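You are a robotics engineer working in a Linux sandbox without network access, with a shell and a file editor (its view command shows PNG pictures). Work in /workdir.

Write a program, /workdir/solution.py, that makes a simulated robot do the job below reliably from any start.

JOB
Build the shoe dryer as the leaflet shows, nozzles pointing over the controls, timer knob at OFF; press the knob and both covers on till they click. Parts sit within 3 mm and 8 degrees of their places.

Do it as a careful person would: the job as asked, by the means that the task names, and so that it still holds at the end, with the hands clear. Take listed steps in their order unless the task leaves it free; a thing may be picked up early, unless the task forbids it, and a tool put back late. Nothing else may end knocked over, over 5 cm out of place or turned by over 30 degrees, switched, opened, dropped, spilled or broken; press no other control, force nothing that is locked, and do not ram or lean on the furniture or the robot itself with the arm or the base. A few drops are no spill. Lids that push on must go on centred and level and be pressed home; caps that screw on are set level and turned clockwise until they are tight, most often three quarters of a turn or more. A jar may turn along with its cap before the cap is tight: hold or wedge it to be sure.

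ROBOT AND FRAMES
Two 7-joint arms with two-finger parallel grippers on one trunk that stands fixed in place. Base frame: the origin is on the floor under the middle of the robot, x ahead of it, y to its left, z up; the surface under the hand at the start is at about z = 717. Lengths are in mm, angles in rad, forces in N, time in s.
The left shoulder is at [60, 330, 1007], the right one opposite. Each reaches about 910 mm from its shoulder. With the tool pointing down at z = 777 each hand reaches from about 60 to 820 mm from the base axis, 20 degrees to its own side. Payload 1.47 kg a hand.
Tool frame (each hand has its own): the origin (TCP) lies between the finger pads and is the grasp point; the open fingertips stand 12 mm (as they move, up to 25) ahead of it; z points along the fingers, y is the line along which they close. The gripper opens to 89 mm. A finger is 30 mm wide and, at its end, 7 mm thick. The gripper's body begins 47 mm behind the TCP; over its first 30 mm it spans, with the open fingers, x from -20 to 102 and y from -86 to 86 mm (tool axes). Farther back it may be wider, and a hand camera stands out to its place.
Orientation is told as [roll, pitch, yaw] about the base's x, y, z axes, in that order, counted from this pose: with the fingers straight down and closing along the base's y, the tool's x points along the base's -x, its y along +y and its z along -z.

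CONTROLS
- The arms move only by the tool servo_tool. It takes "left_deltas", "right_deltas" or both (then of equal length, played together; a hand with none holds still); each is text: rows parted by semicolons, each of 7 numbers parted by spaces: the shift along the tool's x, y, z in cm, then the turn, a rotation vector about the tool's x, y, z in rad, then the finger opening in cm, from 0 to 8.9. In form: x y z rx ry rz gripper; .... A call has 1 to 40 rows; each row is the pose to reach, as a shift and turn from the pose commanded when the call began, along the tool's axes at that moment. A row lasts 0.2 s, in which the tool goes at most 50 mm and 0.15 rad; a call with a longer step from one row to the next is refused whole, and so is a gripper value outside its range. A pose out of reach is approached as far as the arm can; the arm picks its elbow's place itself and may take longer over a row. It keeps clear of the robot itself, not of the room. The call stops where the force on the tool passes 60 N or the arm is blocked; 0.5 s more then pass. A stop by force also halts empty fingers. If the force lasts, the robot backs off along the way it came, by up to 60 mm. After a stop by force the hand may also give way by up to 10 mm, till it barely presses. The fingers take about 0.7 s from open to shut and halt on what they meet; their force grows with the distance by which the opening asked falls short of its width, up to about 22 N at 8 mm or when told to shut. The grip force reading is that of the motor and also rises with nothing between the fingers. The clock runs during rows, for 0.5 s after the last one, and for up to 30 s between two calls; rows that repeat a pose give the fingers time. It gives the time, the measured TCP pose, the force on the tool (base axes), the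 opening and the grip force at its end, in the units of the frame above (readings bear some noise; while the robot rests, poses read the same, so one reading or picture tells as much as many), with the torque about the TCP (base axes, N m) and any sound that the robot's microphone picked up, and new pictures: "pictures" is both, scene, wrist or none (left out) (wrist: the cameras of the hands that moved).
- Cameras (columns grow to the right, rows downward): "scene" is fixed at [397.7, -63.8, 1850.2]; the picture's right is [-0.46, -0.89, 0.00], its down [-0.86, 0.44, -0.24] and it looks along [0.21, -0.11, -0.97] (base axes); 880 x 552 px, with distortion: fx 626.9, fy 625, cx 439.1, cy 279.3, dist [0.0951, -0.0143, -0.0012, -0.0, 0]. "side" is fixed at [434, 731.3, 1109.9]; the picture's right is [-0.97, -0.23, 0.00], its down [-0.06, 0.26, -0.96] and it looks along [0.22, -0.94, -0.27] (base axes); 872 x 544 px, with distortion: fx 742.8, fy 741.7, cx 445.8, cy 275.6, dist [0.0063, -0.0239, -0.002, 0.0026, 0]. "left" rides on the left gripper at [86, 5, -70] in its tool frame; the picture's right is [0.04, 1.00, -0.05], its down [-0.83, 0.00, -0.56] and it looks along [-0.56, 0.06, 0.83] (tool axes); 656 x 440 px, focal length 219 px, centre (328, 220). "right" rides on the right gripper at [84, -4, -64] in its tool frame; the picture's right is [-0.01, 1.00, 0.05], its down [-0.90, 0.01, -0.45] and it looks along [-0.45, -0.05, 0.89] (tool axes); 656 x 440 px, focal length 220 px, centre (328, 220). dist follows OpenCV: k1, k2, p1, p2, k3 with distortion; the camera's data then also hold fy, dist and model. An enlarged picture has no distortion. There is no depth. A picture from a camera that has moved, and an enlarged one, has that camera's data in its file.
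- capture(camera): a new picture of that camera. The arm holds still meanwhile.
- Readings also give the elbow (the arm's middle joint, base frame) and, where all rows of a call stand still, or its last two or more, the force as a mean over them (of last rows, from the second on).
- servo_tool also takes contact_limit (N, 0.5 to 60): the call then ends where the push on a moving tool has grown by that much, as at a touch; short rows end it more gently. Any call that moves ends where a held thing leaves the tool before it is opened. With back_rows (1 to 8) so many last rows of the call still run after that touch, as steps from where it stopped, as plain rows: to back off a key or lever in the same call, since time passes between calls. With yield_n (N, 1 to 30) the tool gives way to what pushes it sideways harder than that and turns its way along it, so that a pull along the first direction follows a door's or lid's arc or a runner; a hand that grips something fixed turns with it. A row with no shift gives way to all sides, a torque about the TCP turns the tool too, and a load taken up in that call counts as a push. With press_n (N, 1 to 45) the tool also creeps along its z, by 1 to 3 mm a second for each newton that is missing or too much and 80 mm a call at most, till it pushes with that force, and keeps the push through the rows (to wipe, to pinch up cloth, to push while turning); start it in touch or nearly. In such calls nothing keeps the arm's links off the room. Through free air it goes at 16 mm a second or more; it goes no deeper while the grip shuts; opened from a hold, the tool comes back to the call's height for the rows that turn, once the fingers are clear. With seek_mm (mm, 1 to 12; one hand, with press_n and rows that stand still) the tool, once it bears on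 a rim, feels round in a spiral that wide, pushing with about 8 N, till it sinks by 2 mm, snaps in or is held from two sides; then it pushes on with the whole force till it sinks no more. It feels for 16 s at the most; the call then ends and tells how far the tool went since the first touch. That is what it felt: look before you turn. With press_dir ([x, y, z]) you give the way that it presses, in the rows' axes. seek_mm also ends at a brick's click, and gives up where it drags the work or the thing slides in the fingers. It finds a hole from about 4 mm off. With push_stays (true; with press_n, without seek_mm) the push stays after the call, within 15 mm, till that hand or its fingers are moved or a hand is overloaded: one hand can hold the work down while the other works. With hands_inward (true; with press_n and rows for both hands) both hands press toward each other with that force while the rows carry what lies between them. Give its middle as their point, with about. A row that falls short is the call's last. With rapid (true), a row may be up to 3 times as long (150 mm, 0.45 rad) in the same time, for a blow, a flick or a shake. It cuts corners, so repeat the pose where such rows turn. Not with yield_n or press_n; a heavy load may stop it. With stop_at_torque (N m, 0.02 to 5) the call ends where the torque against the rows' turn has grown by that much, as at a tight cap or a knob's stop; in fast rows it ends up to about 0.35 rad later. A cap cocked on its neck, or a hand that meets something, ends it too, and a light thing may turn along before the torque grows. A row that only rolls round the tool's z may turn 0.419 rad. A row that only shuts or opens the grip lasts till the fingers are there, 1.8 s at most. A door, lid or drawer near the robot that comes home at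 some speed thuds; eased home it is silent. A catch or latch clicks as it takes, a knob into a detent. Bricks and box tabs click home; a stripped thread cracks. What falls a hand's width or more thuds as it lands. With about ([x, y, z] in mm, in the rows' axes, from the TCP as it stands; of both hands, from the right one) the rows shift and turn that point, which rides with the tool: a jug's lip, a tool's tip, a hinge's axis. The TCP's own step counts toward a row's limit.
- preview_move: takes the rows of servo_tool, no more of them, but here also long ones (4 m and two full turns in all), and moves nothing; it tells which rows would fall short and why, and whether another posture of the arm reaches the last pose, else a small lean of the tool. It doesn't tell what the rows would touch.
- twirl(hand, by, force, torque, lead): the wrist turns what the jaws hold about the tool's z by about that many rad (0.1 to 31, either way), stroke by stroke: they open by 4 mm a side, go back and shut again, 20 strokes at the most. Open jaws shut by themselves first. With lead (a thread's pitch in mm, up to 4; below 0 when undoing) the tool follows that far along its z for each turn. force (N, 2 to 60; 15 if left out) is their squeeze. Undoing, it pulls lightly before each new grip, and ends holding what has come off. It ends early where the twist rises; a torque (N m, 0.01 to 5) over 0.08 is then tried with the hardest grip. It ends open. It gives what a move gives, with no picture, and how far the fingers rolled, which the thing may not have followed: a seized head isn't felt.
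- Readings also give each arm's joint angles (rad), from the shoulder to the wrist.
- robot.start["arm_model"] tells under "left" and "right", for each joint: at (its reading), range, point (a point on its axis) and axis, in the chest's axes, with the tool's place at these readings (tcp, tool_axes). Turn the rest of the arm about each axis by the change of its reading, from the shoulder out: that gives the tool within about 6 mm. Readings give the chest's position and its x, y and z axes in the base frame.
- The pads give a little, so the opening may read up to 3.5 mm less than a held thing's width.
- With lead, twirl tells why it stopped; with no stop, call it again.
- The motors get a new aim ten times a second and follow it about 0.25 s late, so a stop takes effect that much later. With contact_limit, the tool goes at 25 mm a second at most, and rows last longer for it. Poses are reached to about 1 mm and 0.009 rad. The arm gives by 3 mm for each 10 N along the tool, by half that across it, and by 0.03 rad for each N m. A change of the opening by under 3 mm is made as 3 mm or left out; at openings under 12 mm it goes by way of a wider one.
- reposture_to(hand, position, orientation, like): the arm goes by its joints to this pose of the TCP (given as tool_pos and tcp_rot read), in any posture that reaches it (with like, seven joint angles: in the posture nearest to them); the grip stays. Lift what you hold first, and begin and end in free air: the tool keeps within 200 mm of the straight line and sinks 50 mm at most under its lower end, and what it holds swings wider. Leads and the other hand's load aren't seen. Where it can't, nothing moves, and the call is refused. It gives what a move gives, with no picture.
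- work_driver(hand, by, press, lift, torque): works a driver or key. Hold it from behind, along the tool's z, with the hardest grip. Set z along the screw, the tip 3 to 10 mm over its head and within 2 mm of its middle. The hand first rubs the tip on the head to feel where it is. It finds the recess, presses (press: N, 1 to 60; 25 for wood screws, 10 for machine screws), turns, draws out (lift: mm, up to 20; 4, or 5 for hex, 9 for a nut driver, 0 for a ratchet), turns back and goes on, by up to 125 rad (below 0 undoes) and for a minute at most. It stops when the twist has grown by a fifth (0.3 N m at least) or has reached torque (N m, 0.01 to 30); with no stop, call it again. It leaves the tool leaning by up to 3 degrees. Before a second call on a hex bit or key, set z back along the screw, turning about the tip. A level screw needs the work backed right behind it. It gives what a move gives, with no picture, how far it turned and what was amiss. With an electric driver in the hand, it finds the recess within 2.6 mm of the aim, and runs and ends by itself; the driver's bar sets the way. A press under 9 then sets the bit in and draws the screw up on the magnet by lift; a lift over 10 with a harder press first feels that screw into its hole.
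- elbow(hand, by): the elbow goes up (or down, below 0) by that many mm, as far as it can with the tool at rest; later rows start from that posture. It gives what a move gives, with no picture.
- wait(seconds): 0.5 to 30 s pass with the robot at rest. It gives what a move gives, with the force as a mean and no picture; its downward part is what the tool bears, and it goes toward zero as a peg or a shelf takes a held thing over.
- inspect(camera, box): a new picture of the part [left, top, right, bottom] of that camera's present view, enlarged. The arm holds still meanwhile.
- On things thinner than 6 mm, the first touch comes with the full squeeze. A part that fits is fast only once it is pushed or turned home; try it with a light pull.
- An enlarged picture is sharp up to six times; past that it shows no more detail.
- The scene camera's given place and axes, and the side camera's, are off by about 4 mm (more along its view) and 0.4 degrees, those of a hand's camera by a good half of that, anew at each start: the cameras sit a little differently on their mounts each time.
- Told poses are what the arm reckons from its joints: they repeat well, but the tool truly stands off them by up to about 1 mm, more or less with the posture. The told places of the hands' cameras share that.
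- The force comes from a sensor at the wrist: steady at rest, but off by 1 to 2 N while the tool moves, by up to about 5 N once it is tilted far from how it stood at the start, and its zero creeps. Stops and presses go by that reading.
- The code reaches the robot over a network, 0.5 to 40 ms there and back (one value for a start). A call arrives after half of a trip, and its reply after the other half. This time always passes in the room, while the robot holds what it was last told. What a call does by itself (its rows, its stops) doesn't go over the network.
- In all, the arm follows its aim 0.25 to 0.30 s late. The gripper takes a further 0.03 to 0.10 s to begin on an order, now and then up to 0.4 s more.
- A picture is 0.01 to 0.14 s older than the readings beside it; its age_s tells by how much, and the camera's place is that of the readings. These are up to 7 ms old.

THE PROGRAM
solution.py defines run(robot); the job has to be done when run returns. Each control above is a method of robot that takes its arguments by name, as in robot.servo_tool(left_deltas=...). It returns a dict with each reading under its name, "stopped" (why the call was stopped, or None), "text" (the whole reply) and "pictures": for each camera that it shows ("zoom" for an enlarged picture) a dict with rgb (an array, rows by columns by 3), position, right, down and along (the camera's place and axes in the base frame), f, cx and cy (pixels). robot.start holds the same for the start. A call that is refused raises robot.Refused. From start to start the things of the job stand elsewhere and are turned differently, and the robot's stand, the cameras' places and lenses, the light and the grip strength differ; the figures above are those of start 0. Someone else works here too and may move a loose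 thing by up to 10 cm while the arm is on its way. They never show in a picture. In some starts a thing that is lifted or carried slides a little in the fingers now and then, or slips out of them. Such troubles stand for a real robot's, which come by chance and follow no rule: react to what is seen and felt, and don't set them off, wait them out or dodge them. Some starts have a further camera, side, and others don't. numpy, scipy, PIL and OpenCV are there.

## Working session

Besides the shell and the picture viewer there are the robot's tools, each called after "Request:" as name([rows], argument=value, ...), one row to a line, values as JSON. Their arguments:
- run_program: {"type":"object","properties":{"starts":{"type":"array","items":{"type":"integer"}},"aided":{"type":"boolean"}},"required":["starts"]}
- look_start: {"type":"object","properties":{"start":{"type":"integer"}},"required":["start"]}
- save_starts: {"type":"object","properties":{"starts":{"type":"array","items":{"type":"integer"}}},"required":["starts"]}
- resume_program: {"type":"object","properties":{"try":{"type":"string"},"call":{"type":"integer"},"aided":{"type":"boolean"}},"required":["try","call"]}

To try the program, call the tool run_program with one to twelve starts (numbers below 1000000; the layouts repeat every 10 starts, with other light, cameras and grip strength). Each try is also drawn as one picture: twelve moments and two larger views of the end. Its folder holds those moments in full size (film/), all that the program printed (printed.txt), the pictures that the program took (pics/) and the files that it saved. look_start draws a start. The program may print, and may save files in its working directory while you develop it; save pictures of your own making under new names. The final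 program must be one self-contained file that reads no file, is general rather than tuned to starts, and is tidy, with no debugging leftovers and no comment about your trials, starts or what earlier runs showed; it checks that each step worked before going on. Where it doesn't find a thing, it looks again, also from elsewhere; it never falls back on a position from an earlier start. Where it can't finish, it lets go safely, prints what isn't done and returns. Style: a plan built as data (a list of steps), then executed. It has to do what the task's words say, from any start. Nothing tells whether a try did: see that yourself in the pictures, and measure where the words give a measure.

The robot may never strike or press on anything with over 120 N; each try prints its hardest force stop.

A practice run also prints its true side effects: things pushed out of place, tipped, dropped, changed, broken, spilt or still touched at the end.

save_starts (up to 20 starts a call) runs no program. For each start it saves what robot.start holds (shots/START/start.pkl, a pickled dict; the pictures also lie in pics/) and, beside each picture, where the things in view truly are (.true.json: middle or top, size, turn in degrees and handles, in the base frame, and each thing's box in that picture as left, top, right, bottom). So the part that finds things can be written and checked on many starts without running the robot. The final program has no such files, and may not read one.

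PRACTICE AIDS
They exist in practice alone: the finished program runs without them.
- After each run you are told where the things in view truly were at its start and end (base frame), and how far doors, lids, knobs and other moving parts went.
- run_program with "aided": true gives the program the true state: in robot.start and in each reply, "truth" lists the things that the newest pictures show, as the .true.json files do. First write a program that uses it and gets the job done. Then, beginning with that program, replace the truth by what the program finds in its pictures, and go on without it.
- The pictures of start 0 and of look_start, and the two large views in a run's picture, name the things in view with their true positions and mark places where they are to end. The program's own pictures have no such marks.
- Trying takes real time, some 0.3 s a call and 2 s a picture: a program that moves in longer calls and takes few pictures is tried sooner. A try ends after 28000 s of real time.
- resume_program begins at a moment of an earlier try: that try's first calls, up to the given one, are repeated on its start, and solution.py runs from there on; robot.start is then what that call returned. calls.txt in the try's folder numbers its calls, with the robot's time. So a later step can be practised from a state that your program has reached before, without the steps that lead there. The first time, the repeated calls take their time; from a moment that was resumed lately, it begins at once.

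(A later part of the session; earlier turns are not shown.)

```bash
cd /workdir && ls && wc -l src/*.py && cat src/a_geom.py src/b_shape.py
```

```text
__pycache__
build.sh
dev
exp
pics
runs
shots
solution.py
src
start0
v
  137 src/a_geom.py
  145 src/b_shape.py
  188 src/c_kit.py
  160 src/d_edges.py
  231 src/e_arm.py
  230 src/f_scene.py
  203 src/g_search.py
  177 src/h_room.py
  197 src/i_plan.py
   47 src/k_steps.py
   35 src/z_dev.py
 1750 total
"""Builds the shoe dryer with two arms, from pictures and touch alone."""
import copy
import functools
import itertools
from dataclasses import dataclass, field

import cv2
import numpy as np
from scipy import ndimage, sparse
from scipy.optimize import least_squares
from scipy.spatial import ConvexHull, cKDTree
from scipy.spatial.transform import Rotation

# ======================================================================================
# Poses and cameras. Lengths are in mm; a pose is a 4 x 4 matrix.
# ======================================================================================

X, Y, Z = np.eye(3)
HANDS = ("left", "right")
TOOL_DOWN = np.diag([-1.0, 1.0, -1.0])


class Trouble(Exception):
    """A step did not work out."""


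def unit(v):
    v = np.asarray(v, float)
    return v / np.maximum(np.linalg.norm(v, axis=-1, keepdims=True), 1e-12)


def length(v):
    return np.linalg.norm(v, axis=-1)


def rot(vector):
    return Rotation.from_rotvec(vector).as_matrix()


def rotvec(matrix):
    return Rotation.from_matrix(matrix).as_rotvec()


def pose(position=(0, 0, 0), rotation=None):
    T = np.eye(4)
    T[:3, 3] = position
    if rotation is not None:
        T[:3, :3] = rotation
    return T


def spin(angle):
    return pose(rotation=rot(Z * angle))


def inv(T):
    return np.linalg.inv(T)


def apply(T, points):
    return np.asarray(points) @ T[:3, :3].T + T[:3, 3]


def shifted(T, by):
    T = T.copy()
    T[..., :3, 3] += by
    return T


def turned(T, vector, about):
    """T turned by a rotation vector about a point, both in T's outer frame."""
    R = rot(vector)
    return pose(about - R @ about, R) @ T


def gap(A, B):
    """Distance and angle between two poses."""
    return length(A[:3, 3] - B[:3, 3]), length(rotvec(A[:3, :3].T @ B[:3, :3]))


def heading(v):
    return np.arctan2(v[1], v[0])


def wrap(angle, period=2 * np.pi):
    return (angle + period / 2) % period - period / 2


def swing(a, b):
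    """The shortest rotation vector that takes direction a to direction b."""
    axis = np.cross(a, b)
    angle = np.arctan2(length(axis), np.dot(a, b))
    if length(axis) < 1e-9:
        axis = np.cross(a, X if abs(a[0]) < 0.9 else Y)
    return unit(axis) * angle


class View:
    """A picture without distortion, and the camera that took it."""

    def __init__(self, picture, correction=None):
        rgb = np.ascontiguousarray(np.maximum(picture["rgb"], 1) * picture.get("covered", 1), dtype=np.uint8)
        self.f = float(picture["f"])
        self.centre = np.array([picture["cx"], picture["cy"]], float) - 0.5
        if picture.get("dist") is not None:
            ideal = np.array([[self.f, 0, self.centre[0]], [0, self.f, self.centre[1]], [0, 0, 1]])
            real = ideal.copy()
            real[1, 1] = picture.get("fy", self.f)
            rgb = cv2.undistort(rgb, real, np.array(picture["dist"], float), None, ideal)
        self.rgb = rgb
        self.size = np.array(rgb.shape[1::-1])
        u, _, vt = np.linalg.svd(np.column_stack([picture["right"], picture["down"], picture["along"]]))
        self.told = pose(picture["position"], u @ vt)
        self.correct(np.eye(4) if correction is None else correction)

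    def correct(self, correction):
        self.pose = self.told @ correction
        self.eye = self.pose[:3, 3]

    def local(self, points):
        return (np.asarray(points) - self.eye) @ self.pose[:3, :3]

    def project(self, points):
        p = self.local(points)
        return p[..., :2] / np.maximum(p[..., 2:], 1.0) * self.f + self.centre

    def rays(self, pixels):
        p = (np.asarray(pixels, float) - self.centre) / self.f
        return unit(np.concatenate([p, np.ones(p.shape[:-1] + (1,))], -1) @ self.pose[:3, :3].T)

    def on_level(self, pixels, z):
        """Where the rays of these pixels meet the level plane at height z."""
        d = self.rays(pixels)
        return self.eye + d * ((z - self.eye[2]) / np.minimum(d[..., 2:], -1e-6))

    def shows(self, pixels, margin=0):
        return np.all((pixels >= margin) & (pixels <= self.size - 1 - margin), axis=-1)


# ======================================================================================
# Shapes: triangle meshes with the lines that a camera sees of them
# ======================================================================================

def circle(diameter, z, x=0.0, y=0.0):
    a = (np.arange(32) + 0.5) * np.pi / 16
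    r = 0.5015 * diameter
    return np.column_stack([x + r * np.cos(a), y + r * np.sin(a), np.full(32, z)])


def oblong(width, depth, z, corner=0.0, x=0.0, y=0.0, per_corner=1):
    """A rectangle, counter-clockwise, with so many points on each rounded corner."""
    points = []
    for k, (sx, sy) in enumerate([(1, 1), (-1, 1), (-1, -1), (1, -1)]):
        for a in (k + np.linspace(0, 1, per_corner)) * np.pi / 2:
            points.append([x + sx * (width / 2 - corner) + corner * np.cos(a),
                           y + sy * (depth / 2 - corner) + corner * np.sin(a), z])
    return np.array(points)


def loft(rings, bored=False):
    """The skin over rings, from the outer foot upward. Bored: the last joins the first."""
    n, m = len(rings[0]), len(rings)
    faces = []
    for k in range(m if bored else m - 1):
        for i in range(n):
            low, high, j = k * n, (k + 1) % m * n, (i + 1) % n
            faces += [(low + i, low + j, high + j), (low + i, high + j, high + i)]
    if not bored:
        top = (m - 1) * n
        for i in range(1, n - 1):
            faces += [(0, i + 1, i), (top, top + i, top + i + 1)]
    return np.vstack(rings), np.array(faces)


def hull(points):
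    points = np.asarray(points, float)
    skin = ConvexHull(points)
    faces = skin.simplices.copy()
    a, b, c = points[faces].transpose(1, 0, 2)
    inward = np.sum(np.cross(b - a, c - a) * skin.equations[:, :3], 1) < 0
    faces[inward] = faces[inward, ::-1]
    return points, faces


def topped(rings, points):
    """A loft whose last ring carries the hull of itself and these points."""
    n = len(rings[-1])
    lower, lower_faces = loft(rings)
    upper, upper_faces = hull(np.vstack([rings[-1], points]))
    shared = len(lower) - n
    faces = [lower_faces[lower_faces.min(1) < shared], upper_faces[upper_faces.max(1) >= n] + shared]
    return np.vstack([lower[:shared], upper]), np.vstack(faces)


def box(low, high):
    return hull(list(itertools.product(*zip(low, high))))


def thin_out(points, spacing):
    """Indices of one point in each cell of a grid."""
    return np.sort(np.unique(np.floor(points / spacing + 0.5), axis=0, return_index=True)[1])


class Shape:
    """Solids, and marks on them: (ring, shade), with shade -1 for dark inside, 1 for light."""

    def __init__(self, solids, marks=(), spacing=1.6):
        starts = np.cumsum([0] + [len(v) for v, _ in solids] + [len(r) for r, _ in marks])
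        self.vertices = np.vstack([v for v, _ in solids] + [r for r, _ in marks])
        faces = np.vstack([f + start for (_, f), start in zip(solids, starts)])
        self.triangles = self.vertices[faces]
        a, b, c = self.triangles.transpose(1, 0, 2)
        self.areas = length(np.cross(b - a, c - a)) / 2
        self.normals = unit(np.cross(b - a, c - a))
        self.middle = (self.vertices.min(0) + self.vertices.max(0)) / 2
        self.radius = length(self.vertices - self.middle).max()
        self.corners = self.vertices[ConvexHull(self.vertices).vertices]
        self.spacing = spacing
        if spacing:
            self._sample_lines(faces, marks, starts[len(solids):])
            self.skin, self.skin_normals = self.scatter(4.0)
            rim = np.vstack([self.corners, self.points])
            self.cloud = np.vstack([rim[thin_out(rim, 2.5)], self.skin])

    def _sample_lines(self, faces, marks, starts):
        owner = {(f[k], f[(k + 1) % 3]): n for n, f in enumerate(faces.tolist()) for k in range(3)}
        lines = []
        for (i, j), n in owner.items():
            if i < j and (j, i) in owner:
                left, right = self.normals[n], self.normals[owner[j, i]]
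                if left @ right < 0.9999:
                    lines.append((i, j, left, right, 0))
        for (ring, shade), start in zip(marks, starts):
            normal = unit(np.cross(ring, np.roll(ring, -1, 0)).sum(0))
            lines += [(start + i, start + (i + 1) % len(ring), normal, normal, shade) for i in range(len(ring))]
        first, last, left, right, shade = map(np.array, zip(*lines))
        span = self.vertices[last] - self.vertices[first]
        counts = np.floor(length(span) / self.spacing + 0.6).astype(int)
        line = np.repeat(np.arange(len(lines)), counts)
        along = np.concatenate([(np.arange(n) + 0.5) / max(n, 1) for n in counts])
        self.points = self.vertices[first[line]] + along[:, None] * span[line]
        self.tangents = unit(span[line])
        self.left, self.right, self.shade = left[line], right[line], shade[line]
        self.sharp = np.sum(self.left * self.right, 1) < 0.55
        self.ends = first[line], last[line], along  #DEV

    def scatter(self, spacing):
        """Points all over the skin, in no order, and the normals there."""
        dice = np.random.default_rng(0)
        face = dice.choice(len(self.areas), int(8 * self.areas.sum() / spacing ** 2), p=self.areas / self.areas.sum())
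        points = np.einsum("nk,nkd->nd", dice.dirichlet([1, 1, 1], len(face)), self.triangles[face])
        keep = thin_out(points, spacing)
        return points[keep], self.normals[face[keep]]

    def hides(self, eye, points):
        """Which points lie behind this shape as seen from the eye; all in its own frame."""
        sight = points - eye
        distance = length(sight)
        middle = self.middle - eye
        reach = np.clip(sight @ middle / distance, 0, distance)
        near = length(sight * (reach / distance)[:, None] - middle) < self.radius
        hidden = np.zeros(len(points), bool)
        if near.any():
            a, b, c = (self.triangles - eye).transpose(1, 0, 2)
            volume = np.sum(a * np.cross(b, c), 1)
            front = volume < -1e-3
            a, b, c, volume = a[front], b[front], c[front], volume[front, None]
            u, v, w = (sight[near] @ (np.cross(p, q) / volume).T for p, q in ((b, c), (c, a), (a, b)))
            behind = u + v + w > 1 + 1.2 / distance[near, None]
            hidden[near] = (behind & (u >= 0) & (v >= 0) & (w >= 0)).any(1)
        return hidden

    def lines_seen(self, eye):
        """Indices of the line points in sight of the eye, and how much each is to be trusted."""
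        sight = unit(eye - self.points)
        left, right = np.sum(sight * self.left, 1), np.sum(sight * self.right, 1)
        outline = left * right < 0
        facing = np.minimum(left, right)
        trust = np.where(self.shade != 0, 1.0 * (facing > 0.25), outline + 0.4 * (self.sharp & (facing > 0.05)))
        index = np.flatnonzero(trust)
        index = index[~self.hides(eye, self.points[index])]
        return index, trust[index]
```

```bash
cd /workdir && cat src/c_kit.py src/d_edges.py
```

```text
# ======================================================================================
# The kit. Sizes are those of a kit of scale 1; the scale is measured on the dryer's base.
# A part's origin is the middle of its foot; the base's is the middle of its top face,
# with x along the row of spigots and y from the controls toward the spigots.
# ======================================================================================

BASE_SIZE, BASE_HEIGHT = np.array([289.1, 144.4]), 45.7
BOARD_THICKNESS = 8.0
SPIGOTS = [(k * 71.35, 35.8) for k in (-1.5, -0.5, 0.5, 1.5)]
SPIGOT_HEIGHT, HOLDER_HEIGHT = 24.1, 14.8
WELL, POCKET, SHAFT = (0.0, -36.6), (86.65, -36.55), (-86.7, -36.55)
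WELL_WIDTH, WELL_DEPTH, POCKET_DEPTH = 44.4, 30.2, 10.0
CUP_FLOOR, FILTER_PLUG, NOZZLE_PLUG = 2.9, 2.6, 15.7
TUBE_LENGTH = {"short tube": 76.7, "long tube": 134.6}
BALL = unit([v for v in itertools.product((-1, 0, 1), repeat=3) if any(v)])


def rounded(width, depth, z, corner):
    return oblong(width, depth, z, corner, per_corner=3)


def spigot(width, depth, height, x=0.0, y=0.0):
    steps = [(0, 0), (0, height - 3.4), (2.8, height)]
    return loft([oblong(width - less, depth - less, z, 0, x, y) for less, z in steps])


def lathed(profile, at=(0, 0), bored=False):
    return loft([circle(diameter, z, *at) for diameter, z in profile], bored)


def base_form():
    body = loft([oblong(*BASE_SIZE, z, 11.7, per_corner=8) for z in (-42.4, -0.1)]
                + [circle(WELL_WIDTH, z, *WELL) for z in (0, -WELL_DEPTH)])
    shaft = lathed([(5.6, 0), (5.6, 8), (3.6, 10)], SHAFT)
    spindle = lathed([(5, -WELL_DEPTH), (5, -12), (3, -10)], WELL)
    marks = [(oblong(15.3, 9.5, SPIGOT_HEIGHT + 0.1, 0, *at), -1) for at in SPIGOTS]
    marks.append((oblong(35.7, 24.1, 0, 0, *POCKET), -1))
    return [body, shaft, spindle] + [spigot(23.3, 17.4, SPIGOT_HEIGHT, *at) for at in SPIGOTS], marks


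def fan_form():
    wheel = lathed([(40.5, 0), (40.5, 1.9), (13.6, 1.9), (13.6, 26), (5.4, 26), (5.4, 0)], bored=True)
    blades = [loft([apply(spin(k * np.pi / 6), oblong(11.2, 1.1, z, 0, 13.6, 3.84)) for z in (1.9, 12.5)])
              for k in range(12)]
    return [wheel] + blades, []


def cedar_form():
    steps = [(1.4, 0), (0, 1.9), (0, 20.5), (3.5, 22.2)]
    return [loft([oblong(34.5 - less, 23 - less, z) for less, z in steps])], []


def filter_form():
    body = lathed([(41, 0), (43.5, FILTER_PLUG), (48.2, FILTER_PLUG), (48.2, 13.2), (45.8, 14.4)])
    return [body], [(circle(40.5, 14.4), 1)]


def knob_form():
    body = lathed([(6, 9), (6, 0), (30.6, 0), (30.6, 10.9), (28.9, 16.4), (27.4, 17.3)])
    return [body], [(oblong(2.6, 11.6, 17.7, 0, 0, 7.7), 1)]


def intake_form():
    body = lathed([(49, 12.5), (49, 0), (54.9, 0), (54.9, 16.3), (53.3, 17.4)])
    rings = [(circle(11.54 + 10.58 * k + 2.64 * side, 17.5), -side) for k in range(4) for side in (-1, 1)]
    return [body], rings


def lid_form():
    steps = [(35.3, 23.8, 13), (35.3, 23.8, 0), (41.3, 29.8, 0), (41.3, 29.8, 16.4), (40.2, 28.7, 17)]
    return [loft([oblong(*step) for step in steps])], [(oblong(2.4, 19.35, 17.1, 0, 6.75 * k), -1) for k in range(-2, 3)]


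def cup_form():
    wall = [circle(*step) for step in [(53.9, 0), (53.9, 12.5), (48.9, 12.5), (48.9, CUP_FLOOR)]]
    hole = [oblong(24 + more, 18.2 + more, z, 0.05, per_corner=8) for more, z in [(0, CUP_FLOOR), (2.4, 0)]]
    return [loft(wall + hole, bored=True)], []


def tube_form(height):
    steps = [(28.9, 23, 0, 2.6), (28.9, 23, height, 2.6), (24, 18.2, height, 0.05), (24, 18.2, 0, 0.05)]
    return [loft([rounded(*step) for step in steps], bored=True)], []


def nozzle_form():
    neck = [(20.5, 14.6, 0, 0.05), (23.3, 17.5, 2.9, 0.05), (23.3, 17.5, NOZZLE_PLUG, 0.05),
            (25.9, 20.2, NOZZLE_PLUG, 1), (28.9, 23.2, 18, 3.4), (28.9, 23.2, 34.5, 3.4)]
    head = [(14.8, 6, 47), (17.2, -14.2, 63.9), (17.5, -33.7, 65.6), (14, -34.2, 71.1), (12.1, -46.4, 73.8)]
    points = np.vstack([[side * x, y, z] + 1.9 * BALL for x, y, z in head for side in (1, -1)])
    slits = [(oblong(3.15, 8.2, 75.3, 0, 5.78 * k, -44.1), -1) for k in (-1.5, -0.5, 0.5, 1.5)]
    return [topped([rounded(*step) for step in neck], points)], slits


def holder_form():
    steps = [(40.3, 34.2, 0), (40.3, 34.2, HOLDER_HEIGHT), (24.1, 18.2, HOLDER_HEIGHT), (24.1, 18.2, 0)]
    return [loft([oblong(*step) for step in steps], bored=True)], []


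@dataclass
class Grip:
    """Two parallel faces to pinch: the closing axis, their distance, and their extent across and in z."""
    axis: np.ndarray
    width: float
    across: tuple
    height: tuple


@dataclass(eq=False)
class Kind:
    name: str
    colour: str
    form: tuple
    turns: int                                  # like positions in a full turn about z
    usual: list                                 # own directions that commonly point down
    unusual: list = field(default_factory=list)
    grips: list = field(default_factory=list)
    is_round: bool = False                      # gripped alike from all sides

    def scaled(self, scale):
        solids, marks = self.form
        self.scale = scale
        self.shape = Shape([(v * scale, f) for v, f in solids], [(r * scale, s) for r, s in marks],
                           spacing=2.5 if self.name == "base" else 1.6)
        self.rests = [self._rest(down) for down in self.usual + self.unusual]
        return self

    def _rest(self, down):
        """The pose, on the plane z = 0 and centred on the origin, of lying with about this side down."""
        shape, down = self.shape, unit(down)
        if abs(down).max() < 1:
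            volumes = np.linalg.det(shape.triangles)
            weight_at = volumes @ shape.triangles.sum(1) / 4 / volumes.sum()
            facets = ConvexHull(shape.corners - weight_at).equations
            feet = -facets[:, 3:] * facets[:, :3]
            stable = facets[(feet @ facets[:, :3].T + facets[:, 3]).max(1) < 0.01, :3]
            down = stable[np.argmax(stable @ down)]
        T = pose(rotation=rot(swing(down, -Z)))
        return shifted(T, -np.r_[apply(T, shape.middle)[:2], apply(T, shape.corners)[:, 2].min()])


def tube_kind(name):
    top = TUBE_LENGTH[name]
    spans = [(top - 24, top), (top - 44, top - 20), (20, 44), (0, 24)]
    grips = [grip for span in spans for grip in (Grip(X, 28.9, (-9, 9), span), Grip(Y, 23, (-12, 12), span))]
    return Kind(name, "grey", tube_form(top), 2, [-Z], [X, Y], grips)


def make_kinds(scale):
    kinds = [
        Kind("base", "white", base_form(), 1, [-Z]),
        Kind("drip cup", "blue", cup_form(), 2, [-Z], [Z, X, Y], [Grip(X, 53.9, (0, 0), (0, 12.5))], True),
        Kind("air filter", "green", filter_form(), 24, [-Z], [Z, X], [Grip(X, 48.2, (0, 0), (2.6, 13.2))], True),
        Kind("nozzle", "red", nozzle_form(), 1, [-Z, (0, -0.87, -0.5), (1, 0, -0.1), (-1, 0, -0.1)],
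             [(0, 1, 0.2), (0, 0.64, 0.77)],
             [Grip(X, 38.6, (-33.7, -14.2), (64.7, 64.7)), Grip(X, 28.9, (-8, 8), (18, 34.5)),
              Grip(Y, 23.2, (-11, 11), (18, 34.5))]),
        Kind("fan wheel", "red", fan_form(), 12, [-Z], [(0.7, 0, 0.7), (1, 0, 0.1)],
             [Grip(X, 13.6, (0, 0), (13.5, 26)), Grip(X, 40.5, (0, 0), (0, 6))], True),
        Kind("intake cover", "grey", intake_form(), 24, [-Z], [Z, X], [Grip(X, 54.9, (0, 0), (0, 16.3))], True),
        Kind("cedar cover", "grey", lid_form(), 2, [-Z], [Z, X, Y],
             [Grip(X, 41.3, (-14, 14), (0, 16.4)), Grip(Y, 29.8, (-20, 20), (0, 16.4))]),
        tube_kind("long tube"),
        tube_kind("short tube"),
        Kind("cedar block", "red", cedar_form(), 2, [-Z], [Z, X, Y],
             [Grip(X, 34.5, (-11, 11), (2, 20.5)), Grip(Y, 23, (-17, 17), (2, 20.5))]),
        Kind("timer knob", "black", knob_form(), 1, [-Z], [Z, X], [Grip(X, 30.6, (0, 0), (0, 12))], True),
        Kind("holder", "wood", holder_form(), 2, [-Z]),
        Kind("peg", "wood", ([spigot(22, 16.2, 13.5)], []), 2, [-Z]),
    ]
    return {kind.name: kind.scaled(scale) for kind in kinds}


@dataclass(eq=False)
class Thing:
    kind: Kind
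    pose: np.ndarray = None     # None while its place is not known
    fitted: bool = False
    support: float = 1.0        # how well the pictures bear the pose out

    @property
    def middle(self):
        return apply(self.pose, self.kind.shape.middle)

    @property
    def body(self):
        return self.kind.shape, self.pose


# ======================================================================================
# Fitting shapes to the edges in pictures
# ======================================================================================

OPPONENT = np.array([[0.33, 0.34, 0.33], [1.3, -1.3, 0.0], [0.55, 0.55, -1.1]], np.float32)


class Photo(View):
    """A view prepared for edge search. Screens are (shape, pose) pairs that block the sight.

    Pure black stands for places that the picture does not cover.
    """

    def __init__(self, picture, correction=None, screens=(), error=0.2, palette=None):
        super().__init__(picture, correction)
        self.screens, self.error, self.palette = list(screens), error, palette
        self._blurred = {}

    def crop(self, points, margin=0.0, grain=0.0):
        """The part round these points, with pixels of at least this size; None if it is out of view."""
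        points = points[self.local(points)[:, 2] > 20]
        if not len(points):
            return None
        own = self.grain(points.mean(0))
        pixels = self.project(points)
        low, high = np.clip([pixels.min(0) - margin / own, pixels.max(0) + margin / own], 0, self.size).astype(int)
        shrink = min(1.0, own / max(grain, 1e-6))
        if (high - low).min() * shrink < 12:
            return None
        part = copy.copy(self)
        part.rgb = cv2.resize(self.rgb[low[1]:high[1], low[0]:high[0]], None, None, shrink, shrink, cv2.INTER_AREA)
        part.f, part.centre = self.f * shrink, (self.centre - low + 0.5) * shrink - 0.5
        part.size, part._blurred = np.array(part.rgb.shape[1::-1]), {}
        return part

    def blurred(self, sigma):
        level = max(0, int(round(2 * np.log2(max(sigma, 0.1) / 0.8))))
        if level not in self._blurred:
            self._blurred[level] = cv2.GaussianBlur(self.rgb.astype(np.float32), (0, 0), 0.8 * 2 ** (level / 2))
        return self._blurred[level]

    def open_to(self, points, others=()):
        """Which points lie in the picture with nothing known before them."""
        pixels = self.project(points)
        clear = self.shows(pixels, 3) & (self.local(points)[:, 2] > 10)
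        clear[clear] = self.rgb[tuple(pixels[clear, ::-1].astype(int).T)].any(1)
        for shape, T in [*self.screens, *others]:
            back = inv(T)
            clear[clear] = ~shape.hides(apply(back, self.eye), apply(back, points[clear]))
        return clear

    def lines_of(self, shape, T, others=()):
        index, trust = shape.lines_seen(apply(inv(T), self.eye))
        clear = self.open_to(apply(T, shape.points[index]), others)
        return index[clear], trust[clear]

    def match(self, shape, T, index, reach):
        """For each line point, the nearest good edge within reach (mm).

        Gives the normal of the plane through the eye and that edge, and the edge's clearness.
        """
        points, tangents = apply(T, shape.points[index]), shape.tangents[index] @ T[:3, :3].T
        pixels = self.project(points)
        along = unit(self.project(points + 0.1 * tangents) - pixels)
        across = along[:, ::-1] * [1, -1]
        aside = unit(np.cross(points - self.eye, tangents))
        per_mm = np.abs(np.sum((self.project(points + aside) - pixels) * across, 1))
        step = np.maximum(reach * per_mm / 8, 0.3)
        sigma = max(0.8, 0.8 * np.median(step))
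        slots = np.arange(-9, 10)
        centres = pixels[:, None] + (step[:, None] * slots)[..., None] * across[:, None]
        image = self.blurred(sigma)

        def tone(ahead, beside):
            at = (centres + sigma * (ahead * along + beside * across)[:, None]).astype(np.float32)
            return cv2.remap(image, at, None, cv2.INTER_LINEAR, borderMode=cv2.BORDER_REPLICATE)

        a, b, c, d = tone(1.5, 1), tone(-1.5, 1), tone(1.5, -1), tone(-1.5, -1)
        level = (a + d).mean(1, keepdims=True) / 2 + 18
        rise, drift = (a + b - c - d) / (2 * level) @ OPPONENT.T, (a + c - b - d) / (3 * level) @ OPPONENT.T
        strength = np.maximum(length(rise) - length(drift), 0)
        strength *= shape.shade[index, None] * rise[..., 0] >= 0
        before, here, after = strength[:, :-2], strength[:, 1:-1], strength[:, 2:]
        clearness = here ** 2 / (here ** 2 + 0.035 ** 2) * ((here >= before) & (here > after))
        best = np.argmax(clearness * here ** 0.35 * np.exp(-0.5 * (slots[1:-1] / 5.5) ** 2), 1)
        rows = np.arange(len(index))
        before, here, after = before[rows, best], here[rows, best], after[rows, best]
        fine = np.clip((after - before) / np.maximum(2 * (2 * here - before - after), 1e-6), -0.5, 0.5)
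        found = pixels + ((slots[1:-1][best] + fine) * step)[:, None] * across
        return unit(np.cross(self.rays(found), tangents)), clearness[rows, best]

    def grain(self, point):
        """The size of a pixel at this point."""
        return self.local(point)[2] / self.f


@dataclass
class Fit:
    pose: np.ndarray
    support: float      # share of the lines in sight that lie on an edge
    seen: float         # length of the lines in sight
    doubt: float        # standard error of the place, in its worst direction


def nudged(T, step, about):
    return shifted(turned(T, step[3:], about), step[:3])


def edge_support(shape, T, photos, lines, least_slack=0.55):
    good = total = 0.0
    for photo, (index, trust) in zip(photos, lines):
        if len(index):
            slack = max(least_slack, 1.1 * photo.grain(T[:3, 3]), photo.error)
            planes, clearness = photo.match(shape, T, index, 1.8 * slack)
            miss = np.sum(planes * (apply(T, shape.points[index]) - photo.eye), 1)
            good += np.sum(trust * clearness / (1 + (miss / slack) ** 4))
            total += trust.sum()
    return good / max(total, 1.0), total * shape.spacing


def fit_shape(shape, T, photos, stiffness, others=(), reaches=(4, 2.5, 1.5, 1, 0.7), prior=None):
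    """Moves the pose T till the shape's lines lie on the photos' edges.

    A spring of this 6 x 6 stiffness (shift of the middle, then turn) ties it to the prior.
    """
    prior = T if prior is None else prior
    lines, lines_at, information = None, T, stiffness
    for reach in reaches:
        if lines is None or np.dot(gap(T, lines_at), (1, 40)) > 2:
            lines, lines_at = [photo.lines_of(shape, T, others) for photo in photos], T
        found = [(shape.points[index], trust, *photo.match(shape, T, index, reach), photo)
                 for photo, (index, trust) in zip(photos, lines) if len(index)]
        if not found:
            break
        own = np.vstack([f[0] for f in found])
        planes = np.vstack([f[2] for f in found])
        levels = np.concatenate([f[2] @ f[4].eye for f in found])
        noise = np.concatenate([np.full(len(f[0]), np.hypot(f[4].error, 0.5 * f[4].grain(T[:3, 3]))) for f in found])
        trust = np.concatenate([f[1] * f[3] for f in found]) * shape.spacing / 8 / noise ** 2
        for width in (0.6, 0.4, 0.3):
            points, middle = apply(T, own), apply(T, shape.middle)
            miss = np.sum(planes * points, 1) - levels
            weight = trust / (1 + (miss / np.maximum(width * reach, 1.5 * noise)) ** 2) ** 2 / max(1, reach) ** 2
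            slope = np.hstack([planes, np.cross(points - middle, planes)])
            strain = np.r_[middle - apply(prior, shape.middle), rotvec(T[:3, :3] @ prior[:3, :3].T)]
            information = slope.T @ (slope * weight[:, None]) + stiffness
            T = nudged(T, -np.linalg.solve(information, slope.T @ (weight * miss) + stiffness @ strain), middle)
    if lines is None or np.dot(gap(T, lines_at), (1, 40)) > 1:
        lines = [photo.lines_of(shape, T, others) for photo in photos]
    doubt = np.sqrt(np.linalg.eigvalsh(np.linalg.inv(information)[:3, :3]).max())
    return Fit(T, *edge_support(shape, T, photos, lines), doubt)


def spring(shift, turn, axes=np.eye(3)):
    """Stiffness for these standard errors (mm, degrees) along and about the given axes."""
    frame = np.kron(np.eye(2), axes)
    errors = np.r_[np.broadcast_to(shift, 3), np.radians(np.broadcast_to(turn, 3))]
    return frame @ np.diag(errors ** -2.0) @ frame.T
```

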